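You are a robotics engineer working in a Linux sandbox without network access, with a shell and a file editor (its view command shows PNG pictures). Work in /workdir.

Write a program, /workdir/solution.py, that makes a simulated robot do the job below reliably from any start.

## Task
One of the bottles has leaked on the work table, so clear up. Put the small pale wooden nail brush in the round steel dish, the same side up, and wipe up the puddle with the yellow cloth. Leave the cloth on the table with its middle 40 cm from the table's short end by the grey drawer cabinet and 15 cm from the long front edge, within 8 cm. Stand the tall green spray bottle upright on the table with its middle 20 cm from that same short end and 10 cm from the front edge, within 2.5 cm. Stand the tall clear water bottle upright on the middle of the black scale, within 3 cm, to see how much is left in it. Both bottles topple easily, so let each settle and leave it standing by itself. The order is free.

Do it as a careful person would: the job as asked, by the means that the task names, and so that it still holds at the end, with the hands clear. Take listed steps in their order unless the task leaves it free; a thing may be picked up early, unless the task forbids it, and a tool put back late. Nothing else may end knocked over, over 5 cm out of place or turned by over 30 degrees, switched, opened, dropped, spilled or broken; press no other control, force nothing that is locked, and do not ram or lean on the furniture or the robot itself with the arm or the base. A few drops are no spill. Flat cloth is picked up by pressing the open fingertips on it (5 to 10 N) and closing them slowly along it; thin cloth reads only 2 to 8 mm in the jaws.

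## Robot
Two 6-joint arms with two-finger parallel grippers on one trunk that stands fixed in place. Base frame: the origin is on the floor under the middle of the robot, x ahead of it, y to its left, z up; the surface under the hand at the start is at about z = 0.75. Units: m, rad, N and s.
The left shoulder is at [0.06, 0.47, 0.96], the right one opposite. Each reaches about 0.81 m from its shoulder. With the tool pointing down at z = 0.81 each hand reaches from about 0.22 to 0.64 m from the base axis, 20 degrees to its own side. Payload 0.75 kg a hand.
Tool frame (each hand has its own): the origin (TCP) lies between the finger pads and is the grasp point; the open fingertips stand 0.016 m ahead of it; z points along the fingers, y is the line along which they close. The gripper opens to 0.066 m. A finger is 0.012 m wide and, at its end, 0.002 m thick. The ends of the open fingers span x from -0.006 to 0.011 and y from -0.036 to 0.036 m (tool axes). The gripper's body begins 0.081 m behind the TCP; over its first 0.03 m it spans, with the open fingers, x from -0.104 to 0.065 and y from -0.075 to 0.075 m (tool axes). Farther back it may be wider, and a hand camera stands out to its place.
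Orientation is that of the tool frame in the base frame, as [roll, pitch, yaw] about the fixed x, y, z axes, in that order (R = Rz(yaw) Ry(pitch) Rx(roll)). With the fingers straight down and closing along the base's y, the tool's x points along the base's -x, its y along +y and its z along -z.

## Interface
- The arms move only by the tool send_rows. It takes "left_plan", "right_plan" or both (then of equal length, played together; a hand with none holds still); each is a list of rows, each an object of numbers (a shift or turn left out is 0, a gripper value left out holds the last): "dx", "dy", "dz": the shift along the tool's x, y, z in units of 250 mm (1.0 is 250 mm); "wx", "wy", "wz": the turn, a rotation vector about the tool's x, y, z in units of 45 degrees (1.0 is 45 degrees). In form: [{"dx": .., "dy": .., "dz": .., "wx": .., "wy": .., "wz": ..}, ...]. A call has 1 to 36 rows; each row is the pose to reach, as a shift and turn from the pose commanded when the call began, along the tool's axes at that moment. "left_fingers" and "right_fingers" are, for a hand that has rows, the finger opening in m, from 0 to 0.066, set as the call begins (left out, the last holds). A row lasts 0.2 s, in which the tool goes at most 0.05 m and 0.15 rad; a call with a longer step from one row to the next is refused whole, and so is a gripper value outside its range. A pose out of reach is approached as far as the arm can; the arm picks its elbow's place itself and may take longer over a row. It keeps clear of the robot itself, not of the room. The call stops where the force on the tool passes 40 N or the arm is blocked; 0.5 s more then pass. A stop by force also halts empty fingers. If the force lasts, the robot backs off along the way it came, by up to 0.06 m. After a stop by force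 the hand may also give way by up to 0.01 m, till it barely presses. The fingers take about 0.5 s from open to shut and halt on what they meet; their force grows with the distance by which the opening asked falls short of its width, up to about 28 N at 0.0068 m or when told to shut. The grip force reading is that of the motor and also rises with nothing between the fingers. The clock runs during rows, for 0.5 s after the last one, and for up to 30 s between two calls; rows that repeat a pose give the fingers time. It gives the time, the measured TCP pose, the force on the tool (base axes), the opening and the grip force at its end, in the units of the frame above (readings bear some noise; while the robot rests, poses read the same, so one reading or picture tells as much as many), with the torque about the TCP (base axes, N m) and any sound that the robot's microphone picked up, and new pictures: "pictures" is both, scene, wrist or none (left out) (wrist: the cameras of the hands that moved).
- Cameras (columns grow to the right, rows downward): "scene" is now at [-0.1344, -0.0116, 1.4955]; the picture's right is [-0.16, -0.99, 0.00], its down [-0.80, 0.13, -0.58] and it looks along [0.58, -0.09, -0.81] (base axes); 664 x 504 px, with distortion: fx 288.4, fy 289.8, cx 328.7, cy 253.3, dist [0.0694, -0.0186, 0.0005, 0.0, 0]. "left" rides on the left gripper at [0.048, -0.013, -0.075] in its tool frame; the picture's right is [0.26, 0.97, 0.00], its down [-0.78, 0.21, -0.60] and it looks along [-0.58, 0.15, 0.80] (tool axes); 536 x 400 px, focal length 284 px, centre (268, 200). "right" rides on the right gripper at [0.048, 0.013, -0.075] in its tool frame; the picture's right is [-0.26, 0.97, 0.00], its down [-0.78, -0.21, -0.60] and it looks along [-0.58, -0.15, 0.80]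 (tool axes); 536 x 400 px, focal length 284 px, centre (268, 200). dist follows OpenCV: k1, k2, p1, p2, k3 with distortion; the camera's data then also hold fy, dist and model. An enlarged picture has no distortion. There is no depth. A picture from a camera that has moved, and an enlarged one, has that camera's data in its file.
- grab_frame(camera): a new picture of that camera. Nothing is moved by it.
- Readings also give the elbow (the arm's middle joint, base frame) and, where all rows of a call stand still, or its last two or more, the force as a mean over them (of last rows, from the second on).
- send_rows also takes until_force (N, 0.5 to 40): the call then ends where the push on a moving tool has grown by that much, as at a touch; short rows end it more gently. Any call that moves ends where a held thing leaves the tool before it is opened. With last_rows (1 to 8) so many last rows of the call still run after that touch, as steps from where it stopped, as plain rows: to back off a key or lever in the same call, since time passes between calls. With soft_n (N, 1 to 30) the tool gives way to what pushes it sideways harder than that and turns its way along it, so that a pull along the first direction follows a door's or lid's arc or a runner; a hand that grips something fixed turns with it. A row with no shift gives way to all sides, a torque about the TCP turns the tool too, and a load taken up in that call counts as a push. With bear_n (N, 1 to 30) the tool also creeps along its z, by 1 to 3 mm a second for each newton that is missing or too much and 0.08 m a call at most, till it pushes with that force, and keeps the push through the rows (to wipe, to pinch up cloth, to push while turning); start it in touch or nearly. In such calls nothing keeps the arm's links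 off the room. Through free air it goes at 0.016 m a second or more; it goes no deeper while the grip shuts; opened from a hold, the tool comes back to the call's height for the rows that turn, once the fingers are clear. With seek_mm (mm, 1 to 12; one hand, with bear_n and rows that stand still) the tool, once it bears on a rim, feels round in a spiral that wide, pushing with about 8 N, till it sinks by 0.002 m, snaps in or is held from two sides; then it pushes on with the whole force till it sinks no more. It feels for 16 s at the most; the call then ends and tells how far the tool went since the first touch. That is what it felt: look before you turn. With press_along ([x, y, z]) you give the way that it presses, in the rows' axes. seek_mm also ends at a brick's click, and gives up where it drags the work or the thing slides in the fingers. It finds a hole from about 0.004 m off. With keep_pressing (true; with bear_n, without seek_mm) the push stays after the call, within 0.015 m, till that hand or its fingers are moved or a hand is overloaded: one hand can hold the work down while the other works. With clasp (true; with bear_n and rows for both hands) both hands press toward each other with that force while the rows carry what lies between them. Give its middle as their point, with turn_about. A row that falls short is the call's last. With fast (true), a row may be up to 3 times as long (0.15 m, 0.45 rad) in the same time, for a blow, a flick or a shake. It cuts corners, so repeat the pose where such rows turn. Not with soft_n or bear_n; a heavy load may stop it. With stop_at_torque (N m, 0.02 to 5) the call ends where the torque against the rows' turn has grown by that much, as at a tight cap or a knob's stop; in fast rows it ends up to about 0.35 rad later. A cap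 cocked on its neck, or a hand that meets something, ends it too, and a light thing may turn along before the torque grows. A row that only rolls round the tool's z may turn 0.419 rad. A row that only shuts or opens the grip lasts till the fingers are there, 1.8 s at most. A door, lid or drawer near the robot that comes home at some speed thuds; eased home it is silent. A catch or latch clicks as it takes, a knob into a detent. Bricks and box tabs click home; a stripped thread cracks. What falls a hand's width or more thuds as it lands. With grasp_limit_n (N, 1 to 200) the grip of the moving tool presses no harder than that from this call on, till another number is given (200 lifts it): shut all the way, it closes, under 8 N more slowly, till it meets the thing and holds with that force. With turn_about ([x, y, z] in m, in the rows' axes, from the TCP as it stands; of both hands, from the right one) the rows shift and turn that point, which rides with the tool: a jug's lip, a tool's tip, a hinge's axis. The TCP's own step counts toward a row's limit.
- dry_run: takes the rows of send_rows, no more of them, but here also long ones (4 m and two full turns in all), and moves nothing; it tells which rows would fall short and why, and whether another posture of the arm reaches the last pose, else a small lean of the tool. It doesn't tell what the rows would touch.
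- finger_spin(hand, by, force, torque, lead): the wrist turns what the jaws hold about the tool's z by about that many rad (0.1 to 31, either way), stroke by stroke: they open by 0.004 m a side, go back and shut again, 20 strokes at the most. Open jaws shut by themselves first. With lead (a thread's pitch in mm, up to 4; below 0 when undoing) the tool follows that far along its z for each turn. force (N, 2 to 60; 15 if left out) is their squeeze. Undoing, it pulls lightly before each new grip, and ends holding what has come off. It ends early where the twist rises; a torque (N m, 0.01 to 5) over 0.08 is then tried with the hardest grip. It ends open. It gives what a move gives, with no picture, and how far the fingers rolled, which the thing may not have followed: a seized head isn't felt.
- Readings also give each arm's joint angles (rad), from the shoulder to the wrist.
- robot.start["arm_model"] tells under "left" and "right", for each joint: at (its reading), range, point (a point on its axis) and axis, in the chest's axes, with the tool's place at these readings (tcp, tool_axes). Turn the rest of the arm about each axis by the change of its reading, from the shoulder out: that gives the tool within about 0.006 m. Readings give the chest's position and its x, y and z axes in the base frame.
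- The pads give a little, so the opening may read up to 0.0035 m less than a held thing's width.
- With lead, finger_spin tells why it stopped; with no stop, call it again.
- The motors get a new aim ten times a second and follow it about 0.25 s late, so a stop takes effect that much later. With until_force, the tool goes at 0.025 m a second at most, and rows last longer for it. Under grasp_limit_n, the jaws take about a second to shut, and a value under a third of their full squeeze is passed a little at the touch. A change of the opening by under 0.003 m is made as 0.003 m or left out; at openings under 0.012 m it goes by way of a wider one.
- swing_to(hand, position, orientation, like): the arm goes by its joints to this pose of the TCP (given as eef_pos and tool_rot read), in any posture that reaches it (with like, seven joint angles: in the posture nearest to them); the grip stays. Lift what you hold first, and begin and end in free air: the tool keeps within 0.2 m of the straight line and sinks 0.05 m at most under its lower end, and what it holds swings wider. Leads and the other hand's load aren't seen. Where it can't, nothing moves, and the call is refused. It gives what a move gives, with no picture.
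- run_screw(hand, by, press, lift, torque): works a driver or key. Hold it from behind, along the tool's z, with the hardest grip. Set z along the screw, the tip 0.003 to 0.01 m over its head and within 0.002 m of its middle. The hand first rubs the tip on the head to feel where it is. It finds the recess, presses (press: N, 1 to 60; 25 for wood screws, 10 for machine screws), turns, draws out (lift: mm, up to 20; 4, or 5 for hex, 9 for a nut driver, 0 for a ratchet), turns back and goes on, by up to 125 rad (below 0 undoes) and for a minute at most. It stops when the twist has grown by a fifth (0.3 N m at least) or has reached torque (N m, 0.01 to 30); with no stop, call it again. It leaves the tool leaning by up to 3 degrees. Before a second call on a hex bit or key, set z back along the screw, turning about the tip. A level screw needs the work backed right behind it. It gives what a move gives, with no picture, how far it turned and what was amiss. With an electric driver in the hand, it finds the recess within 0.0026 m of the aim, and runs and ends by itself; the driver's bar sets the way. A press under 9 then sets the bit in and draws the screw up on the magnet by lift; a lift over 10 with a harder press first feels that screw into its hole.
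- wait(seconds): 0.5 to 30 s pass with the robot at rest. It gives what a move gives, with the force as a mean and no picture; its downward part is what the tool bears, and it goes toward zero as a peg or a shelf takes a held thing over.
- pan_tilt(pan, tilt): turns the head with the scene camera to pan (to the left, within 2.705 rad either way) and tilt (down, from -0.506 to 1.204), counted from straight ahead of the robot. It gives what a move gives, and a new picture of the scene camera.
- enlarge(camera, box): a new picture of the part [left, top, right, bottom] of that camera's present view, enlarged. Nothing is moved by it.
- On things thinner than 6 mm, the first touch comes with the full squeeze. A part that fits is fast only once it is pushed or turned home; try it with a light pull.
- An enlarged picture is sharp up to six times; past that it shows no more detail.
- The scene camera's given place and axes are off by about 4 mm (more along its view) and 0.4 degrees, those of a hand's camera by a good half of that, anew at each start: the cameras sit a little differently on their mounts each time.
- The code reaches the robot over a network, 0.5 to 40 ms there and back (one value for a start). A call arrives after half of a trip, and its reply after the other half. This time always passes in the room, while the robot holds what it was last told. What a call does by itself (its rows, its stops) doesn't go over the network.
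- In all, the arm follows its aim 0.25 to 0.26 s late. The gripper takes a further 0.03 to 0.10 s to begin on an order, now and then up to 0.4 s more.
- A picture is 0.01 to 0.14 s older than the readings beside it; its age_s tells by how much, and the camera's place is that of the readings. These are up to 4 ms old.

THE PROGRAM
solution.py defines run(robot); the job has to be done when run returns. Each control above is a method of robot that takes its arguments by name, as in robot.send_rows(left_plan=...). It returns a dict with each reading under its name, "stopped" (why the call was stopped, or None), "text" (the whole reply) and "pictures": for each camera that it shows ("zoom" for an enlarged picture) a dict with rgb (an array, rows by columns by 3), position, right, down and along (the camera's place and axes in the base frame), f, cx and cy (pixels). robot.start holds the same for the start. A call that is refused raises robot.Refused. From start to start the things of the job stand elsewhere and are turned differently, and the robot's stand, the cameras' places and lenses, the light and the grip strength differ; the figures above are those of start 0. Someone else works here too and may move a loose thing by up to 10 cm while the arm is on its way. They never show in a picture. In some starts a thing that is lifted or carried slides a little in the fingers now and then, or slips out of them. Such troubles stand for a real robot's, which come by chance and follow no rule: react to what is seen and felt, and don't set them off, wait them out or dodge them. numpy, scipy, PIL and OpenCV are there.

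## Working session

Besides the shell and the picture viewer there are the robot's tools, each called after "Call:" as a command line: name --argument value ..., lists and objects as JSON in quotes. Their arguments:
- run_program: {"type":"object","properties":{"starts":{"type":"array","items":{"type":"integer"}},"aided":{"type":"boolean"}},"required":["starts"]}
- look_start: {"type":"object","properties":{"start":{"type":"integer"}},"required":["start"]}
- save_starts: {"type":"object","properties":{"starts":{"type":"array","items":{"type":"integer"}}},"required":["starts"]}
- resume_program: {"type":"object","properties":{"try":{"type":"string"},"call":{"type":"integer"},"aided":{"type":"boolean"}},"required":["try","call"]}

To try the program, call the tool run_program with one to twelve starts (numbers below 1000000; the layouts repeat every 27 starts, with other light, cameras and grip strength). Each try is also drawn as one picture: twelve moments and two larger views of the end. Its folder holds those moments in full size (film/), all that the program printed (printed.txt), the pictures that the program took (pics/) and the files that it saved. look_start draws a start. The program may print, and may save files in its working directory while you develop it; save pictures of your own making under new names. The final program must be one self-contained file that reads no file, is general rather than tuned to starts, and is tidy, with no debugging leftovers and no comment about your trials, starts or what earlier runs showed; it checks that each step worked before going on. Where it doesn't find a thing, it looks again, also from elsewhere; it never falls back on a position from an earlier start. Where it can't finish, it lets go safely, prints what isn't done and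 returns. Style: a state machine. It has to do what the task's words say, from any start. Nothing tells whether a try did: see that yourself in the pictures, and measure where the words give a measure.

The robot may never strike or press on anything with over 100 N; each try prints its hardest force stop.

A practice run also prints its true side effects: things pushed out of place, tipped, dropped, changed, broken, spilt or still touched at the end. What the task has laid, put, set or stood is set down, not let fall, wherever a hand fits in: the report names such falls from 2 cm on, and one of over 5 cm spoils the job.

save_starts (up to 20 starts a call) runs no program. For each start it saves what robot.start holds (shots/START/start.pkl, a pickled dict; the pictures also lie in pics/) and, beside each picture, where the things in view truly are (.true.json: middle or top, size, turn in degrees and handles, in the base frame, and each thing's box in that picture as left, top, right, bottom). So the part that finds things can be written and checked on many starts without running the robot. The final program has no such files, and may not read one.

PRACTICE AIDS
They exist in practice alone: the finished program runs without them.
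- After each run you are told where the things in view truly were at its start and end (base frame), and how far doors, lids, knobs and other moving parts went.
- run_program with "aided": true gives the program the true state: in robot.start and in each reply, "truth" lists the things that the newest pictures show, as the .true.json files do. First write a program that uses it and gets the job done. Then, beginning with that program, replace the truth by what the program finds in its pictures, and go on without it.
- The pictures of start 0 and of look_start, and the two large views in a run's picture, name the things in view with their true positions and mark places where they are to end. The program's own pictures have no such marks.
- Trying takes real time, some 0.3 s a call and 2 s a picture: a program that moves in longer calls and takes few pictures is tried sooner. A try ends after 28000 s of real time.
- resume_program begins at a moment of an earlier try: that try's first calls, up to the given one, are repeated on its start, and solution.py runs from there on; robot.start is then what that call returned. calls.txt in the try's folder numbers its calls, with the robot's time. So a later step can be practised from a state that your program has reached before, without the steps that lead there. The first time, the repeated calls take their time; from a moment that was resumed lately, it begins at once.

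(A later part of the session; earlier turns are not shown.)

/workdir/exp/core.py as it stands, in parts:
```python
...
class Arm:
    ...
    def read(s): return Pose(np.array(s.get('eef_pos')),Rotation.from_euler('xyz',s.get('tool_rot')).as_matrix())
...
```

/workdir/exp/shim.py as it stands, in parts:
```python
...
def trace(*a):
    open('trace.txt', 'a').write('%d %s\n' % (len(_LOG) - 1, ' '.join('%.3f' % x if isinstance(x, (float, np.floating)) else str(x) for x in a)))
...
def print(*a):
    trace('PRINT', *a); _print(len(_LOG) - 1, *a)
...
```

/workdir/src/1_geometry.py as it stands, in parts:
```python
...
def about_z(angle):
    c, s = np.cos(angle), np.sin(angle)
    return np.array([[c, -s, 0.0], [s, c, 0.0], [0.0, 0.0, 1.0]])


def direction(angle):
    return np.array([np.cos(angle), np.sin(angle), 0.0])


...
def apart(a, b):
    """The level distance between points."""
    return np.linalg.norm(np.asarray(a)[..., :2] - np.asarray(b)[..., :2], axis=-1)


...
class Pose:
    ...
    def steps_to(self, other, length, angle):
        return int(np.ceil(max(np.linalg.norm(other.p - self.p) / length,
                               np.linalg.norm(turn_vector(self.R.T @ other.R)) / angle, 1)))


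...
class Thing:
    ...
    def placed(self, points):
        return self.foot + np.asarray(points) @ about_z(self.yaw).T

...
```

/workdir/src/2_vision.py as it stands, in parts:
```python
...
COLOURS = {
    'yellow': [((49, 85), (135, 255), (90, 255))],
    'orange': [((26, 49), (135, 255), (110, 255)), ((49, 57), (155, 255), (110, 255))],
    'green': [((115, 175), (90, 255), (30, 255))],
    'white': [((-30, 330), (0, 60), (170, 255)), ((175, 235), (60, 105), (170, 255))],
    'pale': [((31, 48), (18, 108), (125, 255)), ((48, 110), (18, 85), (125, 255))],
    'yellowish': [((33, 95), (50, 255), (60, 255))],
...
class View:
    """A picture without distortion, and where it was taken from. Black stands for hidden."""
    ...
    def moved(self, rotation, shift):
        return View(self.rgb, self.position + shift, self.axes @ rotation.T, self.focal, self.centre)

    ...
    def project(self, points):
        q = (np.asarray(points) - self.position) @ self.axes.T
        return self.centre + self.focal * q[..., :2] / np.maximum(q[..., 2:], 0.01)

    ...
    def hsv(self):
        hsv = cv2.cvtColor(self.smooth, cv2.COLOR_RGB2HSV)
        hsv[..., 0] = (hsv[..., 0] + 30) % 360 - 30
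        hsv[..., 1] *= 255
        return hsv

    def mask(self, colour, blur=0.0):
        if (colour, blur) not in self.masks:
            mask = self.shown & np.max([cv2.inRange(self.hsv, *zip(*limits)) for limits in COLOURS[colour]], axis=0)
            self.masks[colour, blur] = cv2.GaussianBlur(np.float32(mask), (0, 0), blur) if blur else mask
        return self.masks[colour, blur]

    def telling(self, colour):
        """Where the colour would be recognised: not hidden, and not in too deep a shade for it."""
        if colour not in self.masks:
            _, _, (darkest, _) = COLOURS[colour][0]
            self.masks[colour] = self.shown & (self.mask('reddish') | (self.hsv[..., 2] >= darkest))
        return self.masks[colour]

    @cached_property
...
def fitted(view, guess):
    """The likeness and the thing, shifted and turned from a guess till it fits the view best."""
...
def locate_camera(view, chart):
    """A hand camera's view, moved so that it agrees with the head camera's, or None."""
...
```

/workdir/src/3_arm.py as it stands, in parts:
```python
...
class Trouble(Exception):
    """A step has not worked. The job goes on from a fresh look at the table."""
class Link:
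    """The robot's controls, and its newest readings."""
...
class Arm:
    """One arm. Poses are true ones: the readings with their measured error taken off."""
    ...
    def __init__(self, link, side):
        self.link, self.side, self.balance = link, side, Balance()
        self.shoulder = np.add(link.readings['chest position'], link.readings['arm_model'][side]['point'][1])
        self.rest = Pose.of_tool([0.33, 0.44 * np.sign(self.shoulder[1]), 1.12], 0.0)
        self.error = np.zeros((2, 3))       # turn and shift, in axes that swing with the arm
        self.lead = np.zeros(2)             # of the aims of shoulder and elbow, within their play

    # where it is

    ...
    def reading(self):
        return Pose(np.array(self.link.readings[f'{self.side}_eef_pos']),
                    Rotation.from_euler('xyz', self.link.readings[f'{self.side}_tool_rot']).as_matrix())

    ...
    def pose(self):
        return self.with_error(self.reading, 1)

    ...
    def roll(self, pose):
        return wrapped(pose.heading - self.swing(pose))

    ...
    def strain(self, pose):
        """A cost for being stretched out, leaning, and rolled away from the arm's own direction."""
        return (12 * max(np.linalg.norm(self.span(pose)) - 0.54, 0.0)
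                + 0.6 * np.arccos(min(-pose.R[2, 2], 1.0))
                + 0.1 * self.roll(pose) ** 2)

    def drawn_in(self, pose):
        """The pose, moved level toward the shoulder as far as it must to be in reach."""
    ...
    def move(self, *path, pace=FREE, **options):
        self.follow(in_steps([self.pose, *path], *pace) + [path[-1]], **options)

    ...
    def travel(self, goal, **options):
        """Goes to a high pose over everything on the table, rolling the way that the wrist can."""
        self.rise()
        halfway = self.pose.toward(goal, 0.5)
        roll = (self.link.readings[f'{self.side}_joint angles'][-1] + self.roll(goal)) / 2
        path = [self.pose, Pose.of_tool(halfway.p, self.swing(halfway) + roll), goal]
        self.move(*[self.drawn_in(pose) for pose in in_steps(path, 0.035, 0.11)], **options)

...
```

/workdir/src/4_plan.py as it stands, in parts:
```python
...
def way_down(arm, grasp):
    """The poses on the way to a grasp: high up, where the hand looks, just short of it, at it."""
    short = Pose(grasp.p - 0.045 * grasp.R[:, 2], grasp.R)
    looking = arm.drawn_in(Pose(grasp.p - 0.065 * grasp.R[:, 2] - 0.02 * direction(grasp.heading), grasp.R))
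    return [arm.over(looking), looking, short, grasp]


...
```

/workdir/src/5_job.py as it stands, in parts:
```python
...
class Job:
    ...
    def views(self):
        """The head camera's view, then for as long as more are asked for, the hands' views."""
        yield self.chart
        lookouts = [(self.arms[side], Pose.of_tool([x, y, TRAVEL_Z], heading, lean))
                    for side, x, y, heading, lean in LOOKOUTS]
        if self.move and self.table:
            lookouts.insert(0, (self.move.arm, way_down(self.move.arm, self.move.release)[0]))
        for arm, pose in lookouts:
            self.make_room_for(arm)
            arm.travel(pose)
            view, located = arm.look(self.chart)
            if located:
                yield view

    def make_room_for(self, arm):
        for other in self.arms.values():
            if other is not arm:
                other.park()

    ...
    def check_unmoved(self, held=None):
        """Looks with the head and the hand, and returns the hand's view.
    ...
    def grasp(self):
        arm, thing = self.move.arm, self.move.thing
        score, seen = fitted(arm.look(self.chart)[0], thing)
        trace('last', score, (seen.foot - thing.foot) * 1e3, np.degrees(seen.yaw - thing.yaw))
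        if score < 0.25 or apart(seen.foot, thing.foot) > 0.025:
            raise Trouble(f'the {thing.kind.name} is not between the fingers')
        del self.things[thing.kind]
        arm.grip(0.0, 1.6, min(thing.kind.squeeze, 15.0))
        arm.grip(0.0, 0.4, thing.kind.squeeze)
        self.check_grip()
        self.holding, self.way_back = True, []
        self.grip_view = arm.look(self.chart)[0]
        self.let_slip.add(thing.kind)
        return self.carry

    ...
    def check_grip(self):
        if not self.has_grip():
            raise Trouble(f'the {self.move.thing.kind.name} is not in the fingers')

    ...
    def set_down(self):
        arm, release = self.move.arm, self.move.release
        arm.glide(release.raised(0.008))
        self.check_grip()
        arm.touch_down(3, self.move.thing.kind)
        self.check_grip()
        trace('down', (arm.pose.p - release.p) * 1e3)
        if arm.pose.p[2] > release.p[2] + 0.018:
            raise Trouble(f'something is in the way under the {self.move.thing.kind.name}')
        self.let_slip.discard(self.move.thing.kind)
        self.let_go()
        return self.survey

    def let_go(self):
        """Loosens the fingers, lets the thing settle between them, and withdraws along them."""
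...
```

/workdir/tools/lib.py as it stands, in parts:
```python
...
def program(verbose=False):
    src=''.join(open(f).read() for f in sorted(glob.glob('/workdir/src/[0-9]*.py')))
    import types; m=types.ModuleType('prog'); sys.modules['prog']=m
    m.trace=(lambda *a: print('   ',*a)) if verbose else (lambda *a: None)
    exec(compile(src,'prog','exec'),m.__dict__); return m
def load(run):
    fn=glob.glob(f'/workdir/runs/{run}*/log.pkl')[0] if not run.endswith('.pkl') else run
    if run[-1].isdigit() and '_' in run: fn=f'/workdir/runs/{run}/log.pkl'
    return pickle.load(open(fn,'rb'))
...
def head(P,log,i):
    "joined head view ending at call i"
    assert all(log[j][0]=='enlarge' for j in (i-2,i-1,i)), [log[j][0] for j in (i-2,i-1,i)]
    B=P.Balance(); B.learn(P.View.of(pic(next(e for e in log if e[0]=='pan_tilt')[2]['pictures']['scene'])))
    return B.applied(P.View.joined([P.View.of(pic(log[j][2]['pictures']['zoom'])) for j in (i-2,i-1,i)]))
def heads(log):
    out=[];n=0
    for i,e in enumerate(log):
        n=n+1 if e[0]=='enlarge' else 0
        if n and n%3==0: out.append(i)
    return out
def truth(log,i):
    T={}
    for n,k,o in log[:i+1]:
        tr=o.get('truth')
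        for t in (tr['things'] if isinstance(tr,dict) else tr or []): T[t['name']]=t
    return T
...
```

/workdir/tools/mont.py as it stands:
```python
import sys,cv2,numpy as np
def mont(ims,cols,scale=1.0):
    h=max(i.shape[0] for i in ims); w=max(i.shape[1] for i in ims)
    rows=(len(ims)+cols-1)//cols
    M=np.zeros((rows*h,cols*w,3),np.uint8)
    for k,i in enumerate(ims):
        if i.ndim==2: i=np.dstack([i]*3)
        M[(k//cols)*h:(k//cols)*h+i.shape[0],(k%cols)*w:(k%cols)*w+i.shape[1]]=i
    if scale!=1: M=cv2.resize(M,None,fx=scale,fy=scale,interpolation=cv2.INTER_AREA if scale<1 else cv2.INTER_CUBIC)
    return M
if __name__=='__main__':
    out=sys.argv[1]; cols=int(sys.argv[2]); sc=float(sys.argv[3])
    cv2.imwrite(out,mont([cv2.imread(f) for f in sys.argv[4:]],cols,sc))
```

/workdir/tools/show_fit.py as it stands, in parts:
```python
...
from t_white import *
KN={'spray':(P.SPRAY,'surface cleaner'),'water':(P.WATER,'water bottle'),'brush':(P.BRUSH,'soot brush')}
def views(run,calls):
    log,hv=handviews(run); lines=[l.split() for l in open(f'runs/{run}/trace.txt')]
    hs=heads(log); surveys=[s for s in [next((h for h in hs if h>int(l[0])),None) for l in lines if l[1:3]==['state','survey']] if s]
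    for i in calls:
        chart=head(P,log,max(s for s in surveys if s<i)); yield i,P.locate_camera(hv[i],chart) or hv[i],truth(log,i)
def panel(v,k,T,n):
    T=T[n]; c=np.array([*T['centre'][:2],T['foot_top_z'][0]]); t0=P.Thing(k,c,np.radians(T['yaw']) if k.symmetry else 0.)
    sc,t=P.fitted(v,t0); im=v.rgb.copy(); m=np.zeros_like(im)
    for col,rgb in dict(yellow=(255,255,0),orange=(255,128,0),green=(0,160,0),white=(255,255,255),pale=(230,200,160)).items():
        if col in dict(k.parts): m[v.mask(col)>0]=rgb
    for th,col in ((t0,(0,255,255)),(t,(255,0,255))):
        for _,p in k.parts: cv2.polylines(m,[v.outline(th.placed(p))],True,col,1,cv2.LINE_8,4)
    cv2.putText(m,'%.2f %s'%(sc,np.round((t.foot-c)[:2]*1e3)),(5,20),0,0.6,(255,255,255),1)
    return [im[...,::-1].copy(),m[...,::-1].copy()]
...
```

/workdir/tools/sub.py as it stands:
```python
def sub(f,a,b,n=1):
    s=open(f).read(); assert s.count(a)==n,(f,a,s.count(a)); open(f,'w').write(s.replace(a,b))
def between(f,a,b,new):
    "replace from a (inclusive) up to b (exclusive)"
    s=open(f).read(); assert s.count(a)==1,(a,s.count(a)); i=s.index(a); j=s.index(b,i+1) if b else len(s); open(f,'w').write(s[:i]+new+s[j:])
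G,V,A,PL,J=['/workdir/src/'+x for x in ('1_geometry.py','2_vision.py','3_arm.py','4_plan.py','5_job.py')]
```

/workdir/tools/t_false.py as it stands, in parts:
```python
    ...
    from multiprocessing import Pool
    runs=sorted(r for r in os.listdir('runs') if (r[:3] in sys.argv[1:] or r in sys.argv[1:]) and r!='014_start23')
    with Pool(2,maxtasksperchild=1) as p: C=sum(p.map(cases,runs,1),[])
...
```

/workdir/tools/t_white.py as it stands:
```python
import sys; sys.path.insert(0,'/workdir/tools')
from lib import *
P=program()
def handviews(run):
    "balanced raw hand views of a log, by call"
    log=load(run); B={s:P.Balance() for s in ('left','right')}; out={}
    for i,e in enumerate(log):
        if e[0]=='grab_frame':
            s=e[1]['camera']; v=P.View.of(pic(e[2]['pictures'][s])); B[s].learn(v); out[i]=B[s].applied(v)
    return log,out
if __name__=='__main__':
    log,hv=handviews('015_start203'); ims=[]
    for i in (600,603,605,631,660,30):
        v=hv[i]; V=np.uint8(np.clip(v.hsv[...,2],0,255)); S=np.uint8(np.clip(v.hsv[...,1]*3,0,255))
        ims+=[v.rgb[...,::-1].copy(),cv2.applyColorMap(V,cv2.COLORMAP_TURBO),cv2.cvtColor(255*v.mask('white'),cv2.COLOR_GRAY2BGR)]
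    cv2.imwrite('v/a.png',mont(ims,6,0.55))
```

View /workdir/v/a.png

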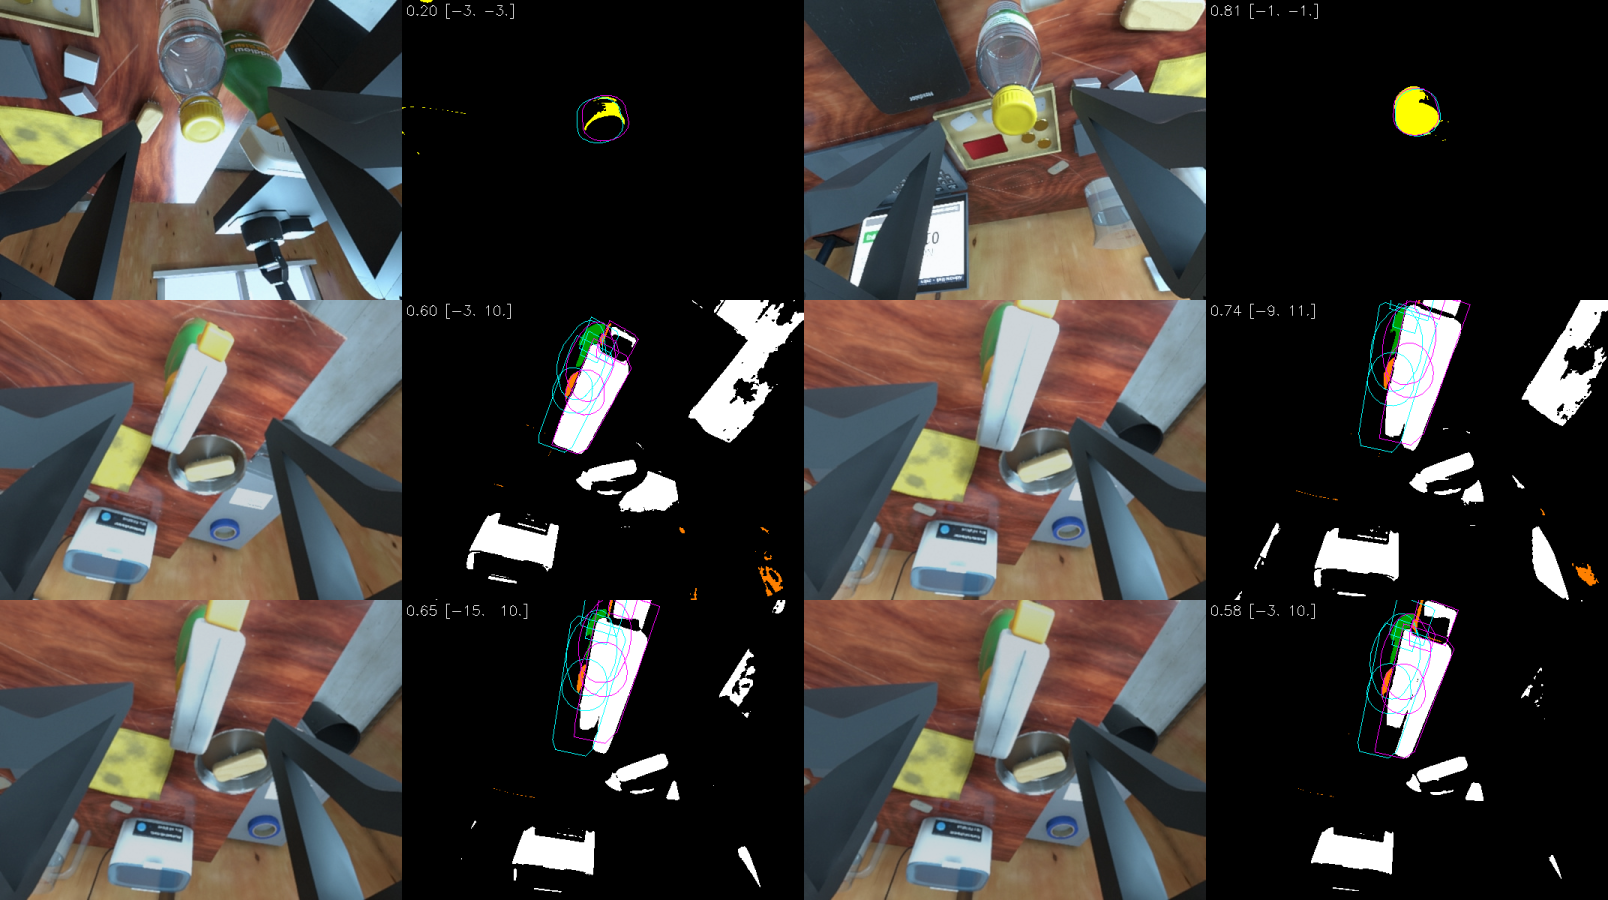

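```bash
cd /workdir && ls runs | tr '\n' ' ' && cat > tools/cache_close.py <<'E'
# caches the located close looks of the logs, with the truth in the chart's frame
import sys,os; sys.path.insert(0,'/workdir/tools')
from t_white import *
KN={'spray':(P.SPRAY,'surface cleaner'),'water':(P.WATER,'water bottle'),'brush':(P.BRUSH,'soot brush')}
def cases(run):
    fn=f'/workdir/exp/close/{run}.pkl'
    if os.path.exists(fn): return
    log,hv=handviews(run); lines=[l.replace('[',' ').replace(']',' ').split() for l in open(f'runs/{run}/trace.txt')]
    hs=heads(log); surveys=[s for s in [next((h for h in hs if h>int(l[0])),None) for l in lines if l[1:3]==['state','survey']] if s]
    out=[]; charts={}
    class R: Refused=Exception; start=log[0][2]
    link=P.Link(R)
    for l in lines:
        i=int(l[0])
        if l[1]=='move': cur=l[2]; gp=np.array([x for x in l if x.replace('.','').replace('-','').isdigit()][1:4],float)
        if l[1]=='look': err=np.array(l[4:10],float); side=l[2]
        if l[1] in('refit','last'):
            s=max(s for s in surveys if s<i)
            if s not in charts: charts={s:head(P,log,s)}
            for j in range(i,0,-1):
                if side+'_eef_pos' in log[j][2]: link.readings.update(log[j][2]); break
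            arm=P.Arm(link,side); arm.error=np.array([np.radians(err[:3]),err[3:]/1e3]); raw=hv[i]; read,pose=arm.reading,arm.pose
            rot=pose.R@read.R.T; v=raw.moved(rot,pose.p+rot@(raw.position-read.p)-raw.position)
            loc=P.locate_camera(v,charts[s]); v=loc or v
            k,n=KN[cur]; T=truth(log,i)[n]; c=np.array([*T['centre'][:2],T['foot_top_z'][0]]); yaw=np.radians(T['yaw']) if k.symmetry else 0.
            if P.apart(c,gp)>0.035: continue
            out.append(dict(run=run,i=i,kind=cur,tag=l[1],located=loc is not None,view=(v.rgb,v.position,v.axes,v.focal,v.centre),c=c,yaw=yaw,tool=pose.p))
    pickle.dump(out,open(fn,'wb'))
if __name__=='__main__':
    from multiprocessing import Pool
    os.makedirs('/workdir/exp/close',exist_ok=True)
    runs=sorted(r for r in os.listdir('runs') if (r[:3] in sys.argv[1:] or r in sys.argv[1:]) and r!='014_start23' and os.path.exists(f'runs/{r}/log.pkl'))
    with Pool(2,maxtasksperchild=1) as p: p.map(cases,runs,1)
E
time python tools/cache_close.py 014 015 016 017 018 019 020 021; ls exp/close | wc -l; du -sh exp/close
```

```text
002_start1 004_start0 005_start0 006_start109 006_start110 006_start111 006_start112 006_start113 006_start114 006_start115 006_start116 006_start125 006_start127 006_start130 006_start132 007_start7 008_start7 009_start7 010_start7 011_start0 011_start1 011_start109 011_start12 011_start17 011_start19 011_start22 011_start23 011_start24 011_start3 011_start4 011_start6 012_start24 013_start24 014_start0 014_start22 014_start23 014_start24 015_start200 015_start202 015_start203 015_start204 015_start207 015_start209 015_start23 015_start24 019_start203 019_start30 019_start310 019_start312 019_start313 019_start319 019_start322 019_start358 020_start310 020_start322 020_start323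 020_start343 020_start351 020_start353 020_start411 020_start412 021_start540 021_start541 021_start542 021_start544 021_start545 021_start546 021_start547 34
270M	exp/close
real	2m11.673s
user	3m59.191s
sys	0m17.933s
```

```bash
cd /workdir && cat > tools/t_close.py <<'E'
import sys,os; sys.path.insert(0,'/workdir/tools')
from lib import *
P=program(); K={'spray':P.SPRAY,'water':P.WATER,'brush':P.BRUSH}
def each(fn):
    for c in pickle.load(open(fn,'rb')): c['v']=P.View(*c.pop('view')); yield c
FILES=sorted(glob.glob('/workdir/exp/close/*.pkl'))
def patch(v,t,x0,x1,w,z):
    pts=t.placed(np.array([[x,y,z] for x in np.linspace(x0,x1,12) for y in np.linspace(-w,w,6)]))
    px=np.rint(v.project(pts)).astype(int); ok=(px>=0).all(1)&(px[:,0]<536)&(px[:,1]<400)
    if ok.sum()<12: return None
    return np.median(v.hsv[px[ok,1],px[ok,0]],axis=0)
def stats(fn):
    out=[]
    for c in each(fn):
        k=K[c['kind']]; v=c['v']; sc,t=P.fitted(v,P.Thing(k,c['c'],c['yaw']))
        spots={'spray':dict(nozzle=(-0.047,-0.040,0.004,0.224),head=(-0.025,0.015,0.008,0.225)),'water':dict(cap=(-0.008,0.008,0.008,0.2135)),'brush':dict(back=(-0.03,0.03,0.008,0.034))}[c['kind']]
        for n,s in spots.items():
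            h=patch(v,t,*s)
            if h is not None: out.append((n,c['run'],c['i'],sc,*h))
    return out
if __name__=='__main__':
    from multiprocessing import Pool
    with Pool(2) as p: C=sum(p.map(stats,FILES,1),[])
    pickle.dump(C,open('/tmp/cols.pkl','wb'))
    im=np.full((2*520,1500,3),40,np.uint8)
    col=dict(nozzle=(0,140,255),head=(255,255,255),cap=(0,255,255),back=(120,255,120))
    for n,run,i,sc,h,s,v in C:
        cv2.circle(im,(int((h+30)*5),int(515-2*s)),2,col[n],-1); cv2.circle(im,(int(v*5),int(1035-2*s)),2,col[n],-1)
    for x in range(0,270,20): cv2.putText(im,str(x),((x+30)*5,12),0,0.4,(200,200,200)); cv2.putText(im,str(x),(x*5,532),0,0.4,(200,200,200))
    for s in range(0,256,20):
        for o in (515,1035): cv2.putText(im,str(s),(0,o-2*s),0,0.4,(200,200,200)); cv2.line(im,(30,o-2*s),(1500,o-2*s),(60,60,60))
    cv2.imwrite('/workdir/v/a.png',im)
E
time python tools/t_close.py
```

```text
real	0m9.562s
user	0m16.156s
sys	0m1.303s
```

View /workdir/v/a.png

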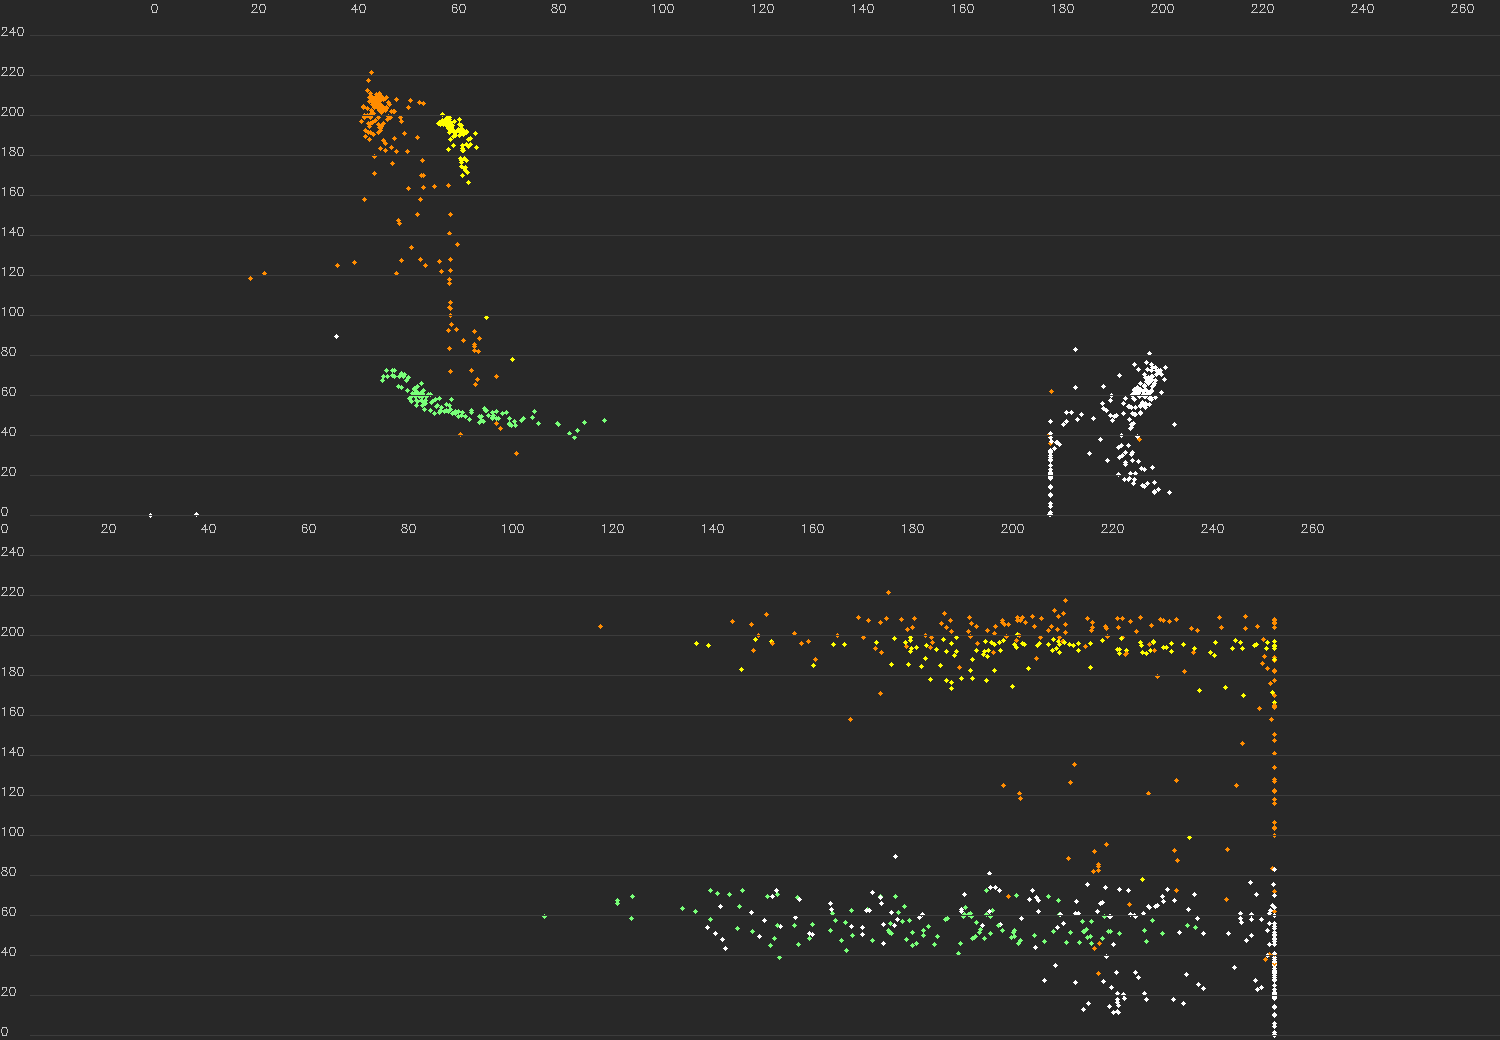

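```bash
cd /workdir && cat > tools/t_fit.py <<'E'
import sys; sys.path.insert(0,'/workdir/tools')
from t_close import *
np.set_printoptions(precision=2,suppress=True,linewidth=200)
def cases(fn):
    out=[]; G={}
    for c in each(fn):
        k=K[c['kind']]; v=c['v']; sc,t=P.fitted(v,P.Thing(k,c['c'],c['yaw']))
        es=[]
        for d in ((0.006,0.002,0),(-0.006,-0.002,0)):
            s2,t2=P.fitted(v,P.Thing(k,t.foot+P.about_z(c['yaw'])@d,t.yaw)); es.append(t2.foot-c['c'])
        G.setdefault((c['kind'],*np.round(c['c'][:2]/0.08)),[]).append((c,sc,es,t.yaw-c['yaw']))
    for g in G.values():
        m=np.median([e for _,_,es,_ in g for e in es],axis=0)
        for c,sc,es,dy in g: out.append((c['run'],c['i'],c['kind'],c['tag'],sc,max(P.apart(e,m) for e in es)*1e3,abs(np.degrees(dy))))
    return out
if __name__=='__main__':
    from multiprocessing import Pool
    with Pool(2) as p: C=sum(p.map(cases,FILES,1),[])
    R={}
    for c in C:
        R.setdefault(c[2:4],[]).append(c[4:])
        if c[4]<0.5 or c[5]>7: print(c[:4],'%.2f %.1f %.1f'%c[4:])
    for k in sorted(R):
        x=np.array(R[k]); print(k,len(x),'score',np.percentile(x[:,0],[0,10,50]),'pos',np.percentile(x[:,1],[50,90,97,100]),'yaw',np.percentile(x[:,2],[50,90,100]))
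E
echo BEFORE; python tools/t_fit.py; cp -r src /tmp/src_before; python - <<'E'
import sys; sys.path.insert(0,'tools')
from sub import *
sub(V,"""    'white': [((-30, 330), (0, 60), (170, 255)), ((175, 235), (60, 105), (170, 255))],
""","""    'cream': [((44, 78), (25, 155), (195, 255))],
    'white': [((-30, 330), (0, 24), (170, 255)), ((140, 235), (24, 105), (170, 255))],
""")
between(V,"    def mask(self, colour, blur=0.0):","    def telling(",'''    def mask(self, colour):
        if colour not in self.masks:
            ranges = [cv2.inRange(self.hsv, *zip(*limits)) for limits in COLOURS[colour]]
            self.masks[colour] = self.shown & np.max(ranges, axis=0)
        return self.masks[colour]

    def share(self, colour):
        """How surely each pixel has the colour, 0 to 1. Glare washes yellow and orange out to cream."""
        if (colour, 'share') not in self.masks:
            washed = 0.6 * self.mask('cream') if colour in ('yellow', 'orange') else 0.0
            self.masks[colour, 'share'] = cv2.GaussianBlur(np.float32(np.maximum(self.mask(colour), washed)), (0, 0), 1.5)
        return self.masks[colour, 'share']

''')
sub(V,"""        if colour not in self.masks:
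            _, _, (darkest, _) = COLOURS[colour][0]
            self.masks[colour] = self.shown & (self.mask('reddish') | (self.hsv[..., 2] >= darkest))
        return self.masks[colour]
""","""        if (colour, 'telling') not in self.masks:
            _, _, (darkest, _) = COLOURS[colour][0]
            self.masks[colour, 'telling'] = self.shown & (self.mask('reddish') | (self.hsv[..., 2] >= darkest))
        return self.masks[colour, 'telling']
""")
s=open(V).read(); import re
s,n=re.subn(r"\.mask\((colour|'wood'), 1\.5\)",r".share(\1)",s); print(n); open(V,'w').write(s)
E
echo AFTER; python tools/t_fit.py
```

```text
BEFORE
('015_start200', 86, 'brush', 'refit') 0.75 11.1 4.0
('015_start203', 134, 'water', 'refit') 0.82 7.9 0.0
('015_start203', 605, 'spray', 'refit') 0.53 24.5 30.2
('015_start203', 634, 'spray', 'refit') 0.56 7.2 4.4
('015_start207', 135, 'brush', 'last') 0.83 13.5 3.4
('015_start23', 164, 'spray', 'last') 0.72 8.3 14.5
('019_start203', 83, 'brush', 'refit') 0.82 8.2 3.2
('019_start203', 158, 'spray', 'last') 0.70 10.0 16.6
('020_start310', 86, 'brush', 'refit') 0.84 19.1 0.3
('021_start540', 87, 'brush', 'refit') 0.83 10.4 0.9
('021_start541', 17, 'water', 'refit') 0.21 2.7 0.0
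('021_start541', 32, 'water', 'refit') 0.23 3.1 0.0
('021_start541', 211, 'spray', 'last') 0.70 7.6 9.1
('021_start545', 303, 'spray', 'refit') 0.55 8.1 1.0
('brush', 'last') 36 score [0.6  0.89 0.94] pos [ 0.6   1.26  3.25 13.46] yaw [0.67 2.79 3.36]
('brush', 'refit') 80 score [0.75 0.91 0.93] pos [ 0.52  1.98  9.6  19.06] yaw [0.52 1.67 4.02]
('spray', 'last') 59 score [0.53 0.63 0.7 ] pos [1.88 5.29 7.77 9.97] yaw [ 1.52  8.89 16.65]
('spray', 'refit') 146 score [0.53 0.58 0.71] pos [ 0.72  4.94  6.37 24.52] yaw [ 0.9   2.9  30.17]
('water', 'last') 35 score [0.76 0.83 0.89] pos [0.72 1.66 3.04 6.34] yaw [0. 0. 0.]
('water', 'refit') 83 score [0.21 0.78 0.85] pos [0.47 1.25 2.93 7.91] yaw [0. 0. 0.]
4
AFTER
('015_start200', 86, 'brush', 'refit') 0.75 11.1 4.0
('015_start203', 134, 'water', 'refit') 0.70 8.3 0.0
('015_start204', 225, 'spray', 'last') 0.68 7.6 8.5
('015_start207', 135, 'brush', 'last') 0.83 13.5 3.4
('015_start23', 164, 'spray', 'last') 0.71 8.0 5.3
('019_start203', 83, 'brush', 'refit') 0.82 8.2 3.2
('019_start203', 158, 'spray', 'last') 0.68 9.8 10.6
('020_start310', 86, 'brush', 'refit') 0.84 19.1 0.3
('021_start540', 87, 'brush', 'refit') 0.83 10.4 0.9
('021_start541', 17, 'water', 'refit') 0.43 5.8 0.0
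('021_start541', 211, 'spray', 'last') 0.70 7.3 9.5
('brush', 'last') 36 score [0.6  0.89 0.94] pos [ 0.6   1.26  3.25 13.46] yaw [0.67 2.79 3.36]
('brush', 'refit') 80 score [0.75 0.91 0.93] pos [ 0.52  1.98  9.6  19.06] yaw [0.52 1.67 4.02]
('spray', 'last') 59 score [0.54 0.67 0.71] pos [1.91 5.91 7.68 9.84] yaw [ 0.96  8.04 11.38]
('spray', 'refit') 146 score [0.54 0.66 0.71] pos [0.61 1.47 3.02 5.82] yaw [0.61 1.7  3.38]
('water', 'last') 35 score [0.75 0.83 0.9 ] pos [0.7  1.84 2.44 5.96] yaw [0. 0. 0.]
('water', 'refit') 83 score [0.43 0.81 0.88] pos [0.49 1.26 4.55 8.33] yaw [0. 0. 0.]
```

```bash
cd /workdir && for r in runs/019* runs/020* runs/021*; do awk -v r=${r#runs/} '/state pinch/{p=1} p&&/ move /{m=$0} p&&/ look /{l=$0} p&&/ under /{u=1;n=0;s=""} p&&u&&/ at /{gsub(/[\[\]]/," "); s=s" z"substr($6,3,4)"/g"$NF} p&&/state (wipe|recover|lay_down)/{gsub(/[\[\]]/," ",m); split(m,a," "); print r,$3,a[5],a[6],"h",a[8],"lean",a[9],s; p=0;u=0}' $r/trace.txt; done | cut -c1-230
```

```text
019_start203 recover 0.604 0.232 h 0.088 lean 0.300 
019_start203 recover 0.602 0.234 h 0.089 lean 0.300 
019_start203 recover 0.602 0.234 h 0.089 lean 0.300 
019_start203 recover 0.602 0.234 h 0.089 lean 0.300 
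019_start203 wipe 0.616 0.228 h -0.911 lean 0.450  z7677/g0.066 z7678/g0.066 z7669/g0.002 z767/g0.002 z9067/g0.002 z9204/g0.002
019_start30 wipe 0.594 0.13 h -0.567 lean 0.550  z7714/g0.066 z7716/g0.066 z7716/g0.003 z7716/g0.003 z9038/g0.003 z9176/g0.003
019_start310 wipe 0.616 0.248 h 0.618 lean 0.550  z7734/g0.066 z7734/g0.066 z773/g0.002 z7731/g0.002 z9053/g0.002 z9177/g0.002
019_start312 wipe 0.624 0.188 h -0.964 lean 0.450  z7772/g0.066 z7766/g0.002 z7766/g0.002 z9042/g0.002 z9191/g0.002
019_start313 wipe 0.59 0.124 h -0.578 lean 0.550  z7674/g0.066 z7671/g0.066 z7671/g0.002 z7672/g0.002 z9089/g0.002 z9138/g0.002
019_start319 wipe 0.546 0.172 h -0.550 lean 0.150  z7662/g0.066 z7659/g0.066 z7659/g0.003 z7659/g0.003 z906/g0.003 z9159/g0.003
019_start322 wipe 0.608 0.18 h -0.487 lean 0.450  z7761/g0.066 z7755/g0.002 z7755/g0.002 z9032/g0.002 z9201/g0.002
019_start358 wipe 0.586 0.166 h -1.024 lean 0.450  z7652/g0.066 z7645/g0.066 z7637/g0.002 z7636/g0.002 z9071/g0.002 z9166/g0.002
020_start310 recover 0.614 0.25 h 0.623 lean 0.550  z7745/g0.066 z7746/g0.066 z7734/g0.000 z7734/g0.000
020_start310 wipe 0.612 0.25 h 0.619 lean 0.550  z774/g0.066 z774/g0.066 z7727/g0.002 z7728/g0.002 z9081/g0.002 z92/g0.002
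020_start322 wipe 0.606 0.18 h -0.489 lean 0.450  z7753/g0.066 z7753/g0.066 z7748/g0.003 z7748/g0.002 z904/g0.002 z9185/g0.002
020_start323 wipe 0.6 0.224 h -0.428 lean 0.300  z7721/g0.066 z7719/g0.066 z7718/g0.003 z7718/g0.003 z9042/g0.003 z9199/g0.003
020_start343 wipe 0.546 0.228 h -0.462 lean 0.000  z7698/g0.066 z7695/g0.066 z7696/g0.003 z7695/g0.003 z9116/g0.003 z92/g0.003
020_start351 wipe 0.588 0.128 h -0.575 lean 0.450  z7692/g0.066 z7692/g0.066 z7691/g0.003 z7691/g0.003 z8994/g0.003 z9207/g0.003
020_start353 wipe 0.62 0.194 h -0.958 lean 0.550  z7831/g0.066 z7826/g0.002 z7825/g0.002 z9043/g0.002 z9162/g0.002
020_start411 wipe 0.596 0.23 h -0.421 lean 0.300  z7689/g0.066 z7685/g0.066 z7687/g0.003 z7687/g0.002 z9069/g0.002 z9156/g0.002
020_start412 wipe 0.598 0.174 h -1.003 lean 0.450  z7675/g0.066 z7674/g0.066 z7669/g0.002 z7669/g0.002 z907/g0.002 z9207/g0.002
021_start540 wipe 0.588 0.124 h -0.580 lean 0.450  z7664/g0.066 z7591/g0.066 z7591/g0.066 z759/g0.002 z759/g0.002 z901/g0.002 z925/g0.002
021_start541 wipe 0.624 0.236 h 0.106 lean 0.450  z7718/g0.066 z7718/g0.066 z7712/g0.002 z7712/g0.002 z9068/g0.002 z9201/g0.002
021_start542 wipe 0.628 0.184 h -0.968 lean 0.550  z7721/g0.066 z772/g0.066 z7712/g0.002 z7713/g0.001 z9016/g0.001 z9205/g0.001
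021_start544 wipe 0.592 0.176 h -0.505 lean 0.450  z7719/g0.066 z7719/g0.066 z7716/g0.002 z7716/g0.002 z9025/g0.002 z9178/g0.002
021_start545 recover 0.642 0.238 h 0.121 lean 0.550  z7737/g0.066 z7734/g0.066 z7728/g0.000 z7728/g0.000
021_start545 wipe 0.602 0.254 h 0.622 lean 0.550  z7698/g0.066 z7698/g0.066 z7693/g0.002 z7693/g0.002 z9036/g0.002 z9229/g0.002
021_start546 wipe 0.584 0.224 h -0.439 lean 0.300  z7669/g0.066 z7668/g0.066 z7669/g0.003 z7669/g0.003 z907/g0.003 z9203/g0.003
021_start547 recover 0.596 0.168 h -1.013 lean 0.450  z7701/g0.066 z77/g0.066 z7691/g0.000 z7691/g0.000
021_start547 wipe 0.574 0.18 h -1.013 lean 0.300  z7696/g0.066 z7696/g0.066 z7689/g0.002 z7689/g0.002 z9074/g0.002 z9201/g0.002
```

```bash
cd /workdir && python - <<'E'
import sys; sys.path.insert(0,'tools')
from sub import *
sub(A,"""        self.lead = np.zeros(2)             # of the aims of shoulder and elbow, within their play
""","""        self.lead = np.zeros(2)             # of the aims of shoulder and elbow, within their play
        self.tried = []                     # the grasps that it has set out for
""")
sub(A,'''        """A cost for being stretched out, leaning, and rolled away from the arm's own direction."""''','''        """A cost for stretching, leaning, rolling the hand, and trying the same grasp again."""''')
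sub(A,"""                + 0.1 * self.roll(pose) ** 2)
""","""                + 0.1 * self.roll(pose) ** 2
                + 0.4 * sum(pose.steps_to(grasp, 0.012, 0.1) == 1 for grasp in self.tried))
""")
sub(J,"""        self.make_room_for(arm)
        high, looking, _, _ = way_down(arm, self.move.grasp)
        arm.travel(high, fingers=self.move.thing.kind.opening)
        self.check_unmoved()
""","""        self.make_room_for(arm)
        high, looking, _, _ = way_down(arm, self.move.grasp)
        arm.travel(high, fingers=self.move.thing.kind.opening)
        self.check_unmoved()
        arm.tried.append(self.move.grasp)
""")
sub(J,"""        arm.touch_down(3, self.move.thing.kind)
        self.check_grip()
        trace('down', (arm.pose.p - release.p) * 1e3)
        if arm.pose.p[2] > release.p[2] + 0.018:
            raise Trouble(f'something is in the way under the {self.move.thing.kind.name}')
        self.let_slip.discard(self.move.thing.kind)
        self.let_go()
        return self.survey
""","""        self.touch_down()
        trace('down', (arm.pose.p - release.p) * 1e3)
        if arm.pose.p[2] > release.p[2] + 0.018:
            raise Trouble(f'something is in the way under the {self.move.thing.kind.name}')
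        self.let_go()
        return self.survey

    def touch_down(self):
        self.move.arm.touch_down(3, self.move.thing.kind)
        self.check_grip()
        self.let_slip.discard(self.move.thing.kind)
""")
sub(J,"""                self.check_grip()
            arm.touch_down(3, self.move.thing.kind)
""","""                self.check_grip()
            self.touch_down()
""")
sub(V,"""            washed = 0.6 * self.mask('cream') if colour in ('yellow', 'orange') else 0.0
            self.masks[colour, 'share'] = cv2.GaussianBlur(np.float32(np.maximum(self.mask(colour), washed)), (0, 0), 1.5)
""","""            washed = 0.6 * self.mask('cream') if colour in ('yellow', 'orange') else 0.0
            share = np.float32(np.maximum(self.mask(colour), washed))
            self.masks[colour, 'share'] = cv2.GaussianBlur(share, (0, 0), 1.5)
""")
E
python tools/t_find.py 021 020_start310 020_start323 019_start322 2>&1 | tail -40; cat tools/slides.py | head -40
```

```text
019 322 7  wa 0.86  3 sp 0.75  4 br 0.93 10 di 0.58 15 sc 0.91  0 cl 317 pud 38
019 322 115  wa 0.86  3 sp 0.73  4 br 0.93  9 di 0.59 15 sc 0.91  0 cl 317 pud 38
019 322 376  wa 0.86  3 sp 0.56  8 br 0.93 16 di 0.65 15 sc 0.91  0 cl 73 pud 0
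020 310 7  wa 0.83  3 sp 0.78  1 br 0.92  4 di 0.67  6 sc 0.92  0 cl 313 pud 38
020 310 267  wa 0.83  5 sp 0.69  9 br 0.68 -- di 0.37 -- sc 0.89  0 cl 310 pud 40
020 310 314  wa 0.83  4 sp 0.69  9 br 0.62 -- di 0.44  6 sc 0.89  0 cl 76 pud 0
020 323 7  wa 0.82  2 sp 0.74  1 br 0.86  7 di 0.66  7 sc 0.92  0 cl 301 pud 38
020 323 173  wa 0.83  2 sp 0.73  1 br 0.97 11 di 0.66  7 sc 0.88  0 cl 301 pud 38
020 323 326  wa 0.83  2 sp 0.68  6 br 0.68 -- di 0.60  7 sc 0.88  0 cl 127 pud 0
021 540 8  wa 0.86  6 sp 0.76  5 br 0.91  8 di 0.57 13 sc 0.90  0 cl 302 pud 39
021 540 212  wa 0.85  5 sp 0.70 10 br 0.95  9 di 0.57 13 sc 0.86  0 cl 86 pud 39
021 540 320  wa 0.85  4 sp 0.69 11 br 0.95  9 di 0.57 14 sc 0.86  0 cl 93 pud 0
021 541 7  wa 0.83  3 sp 0.79  0 br 0.89  3 di 0.58  6 sc 0.92  0 cl 315 pud 38
021 541 103  wa 0.83  4 sp 0.80  0 br 0.89  4 di 0.57  7 sc 0.90  0 cl 316 pud 38
021 541 338  wa 0.83  4 sp 0.72  7 br 0.98 13 di 0.60  7 sc 0.89  0 cl 69 pud 0
021 542 8  wa 0.86  3 sp 0.78  2 br 0.91  5 di 0.58  6 sc 0.91  0 cl 314 pud 40
021 542 237  wa 0.83  2 sp 0.78  3 br 0.93  8 di 0.63  6 sc 0.89  0 cl 314 pud 70
021 542 428  wa 0.83  1 sp 0.73  7 br 0.93  8 di 0.64  6 sc 0.89  0 cl 73 pud 0
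021 544 8  wa 0.86  3 sp 0.79  4 br 0.93  6 di 0.63  6 sc 0.91  0 cl 309 pud 37
021 544 209  wa 0.86  2 sp 0.72  5 br 0.94  8 di 0.65  6 sc 0.87  0 cl 201 pud 40
021 544 323  wa 0.86  2 sp 0.71  7 br 0.56 -- di 0.53  6 sc 0.87  0 cl 98 pud 0
021 545 8  wa 0.84  1 sp 0.77  3 br 0.92  1 di 0.66  4 sc 0.91  0 cl 312 pud 38
021 545 313  wa 0.84  3 sp 0.70  6 br 0.60 -- di 0.65  2 sc 0.89  0 cl 312 pud 40
021 545 448  wa 0.84  3 sp 0.71  5 br 0.61 -- di 0.66  2 sc 0.89  0 cl 58 pud 0
021 546 6  wa 0.82  2 sp 0.74  6 br 0.92  6 di 0.62 11 sc 0.91  0 cl 275 pud 37
021 546 151  wa 0.83  2 sp 0.73  6 br 1.00  5 di 0.65 11 sc 0.88  0 cl 275 pud 37
021 546 271  wa 0.83  2 sp 0.71  5 br 0.58 -- di 0.68 11 sc 0.88  0 cl 111 pud 0
021 547 7  wa 0.86  1 sp 0.77  3 br 0.91  2 di 0.61  4 sc 0.92  0 cl 309 pud 40
021 547 179  wa 0.86  1 sp 0.76  3 br 0.92  1 di 0.62  4 sc 0.88  0 cl 309 pud 40
021 547 322  wa 0.86  2 sp 0.73  2 br 0.94  4 di 0.63  4 sc 0.89  0 cl 88 pud 0
import sys,glob,re,numpy as np
# per stretch: z error / true slide / seen slide / tilt
nums=lambda s:[np.array(x.split(),float) for x in re.findall(r'\[([-\d. e]+)\]',s)]
for fn in sorted(f for a in sys.argv[1:] for f in glob.glob(f'/workdir/runs/{a}*/trace.txt')):
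    T={};name=None;state=None;rows=[];n=0
    for l in open(fn):
        w=l.split(); i=int(w[0])
        if w[1]=='TRUTH':
            k=' '.join(w[2:4]); tail=l.split(']')[1].split(); T[k]=(nums(l)[0],tail[1])
        if w[1]=='move': name={'water':'water bottle','brush':'soot brush','spray':'surface cleaner','cloth':None}[w[2]]; side=[x for x in w if x in('left','right')][0]; lean=l.split(']')[1].split()[1]
        if w[1]=='state':
            if w[2]=='carry': rows=[]; ref=(T[name][0]-last) if T else 0; t0=i
            if state=='carry' : print(fn.split('/')[-2][4:].replace('start',''),t0,name[:5],side[0],lean[:4],' '.join(rows),'' if w[2]=='set_down' else '-> '+w[2])
            state=w[2]
        if w[1]=='STOPPED' and state=='carry': rows.append('STOP')
        if w[1]=='at': last=nums(l)[0]; err=nums(l)[1]; n+=1
        if w[1]=='slide':
            d=(T[name][0]-last-ref)*1e3 if T else [0,0,0]
            rows.append('%s%+.0f/%.0f/%.0f/%s'%('*'*(n-1) if rows else '',err[2],-d[2],float(w[2]),T[name][1] if T else '')); n=0
```

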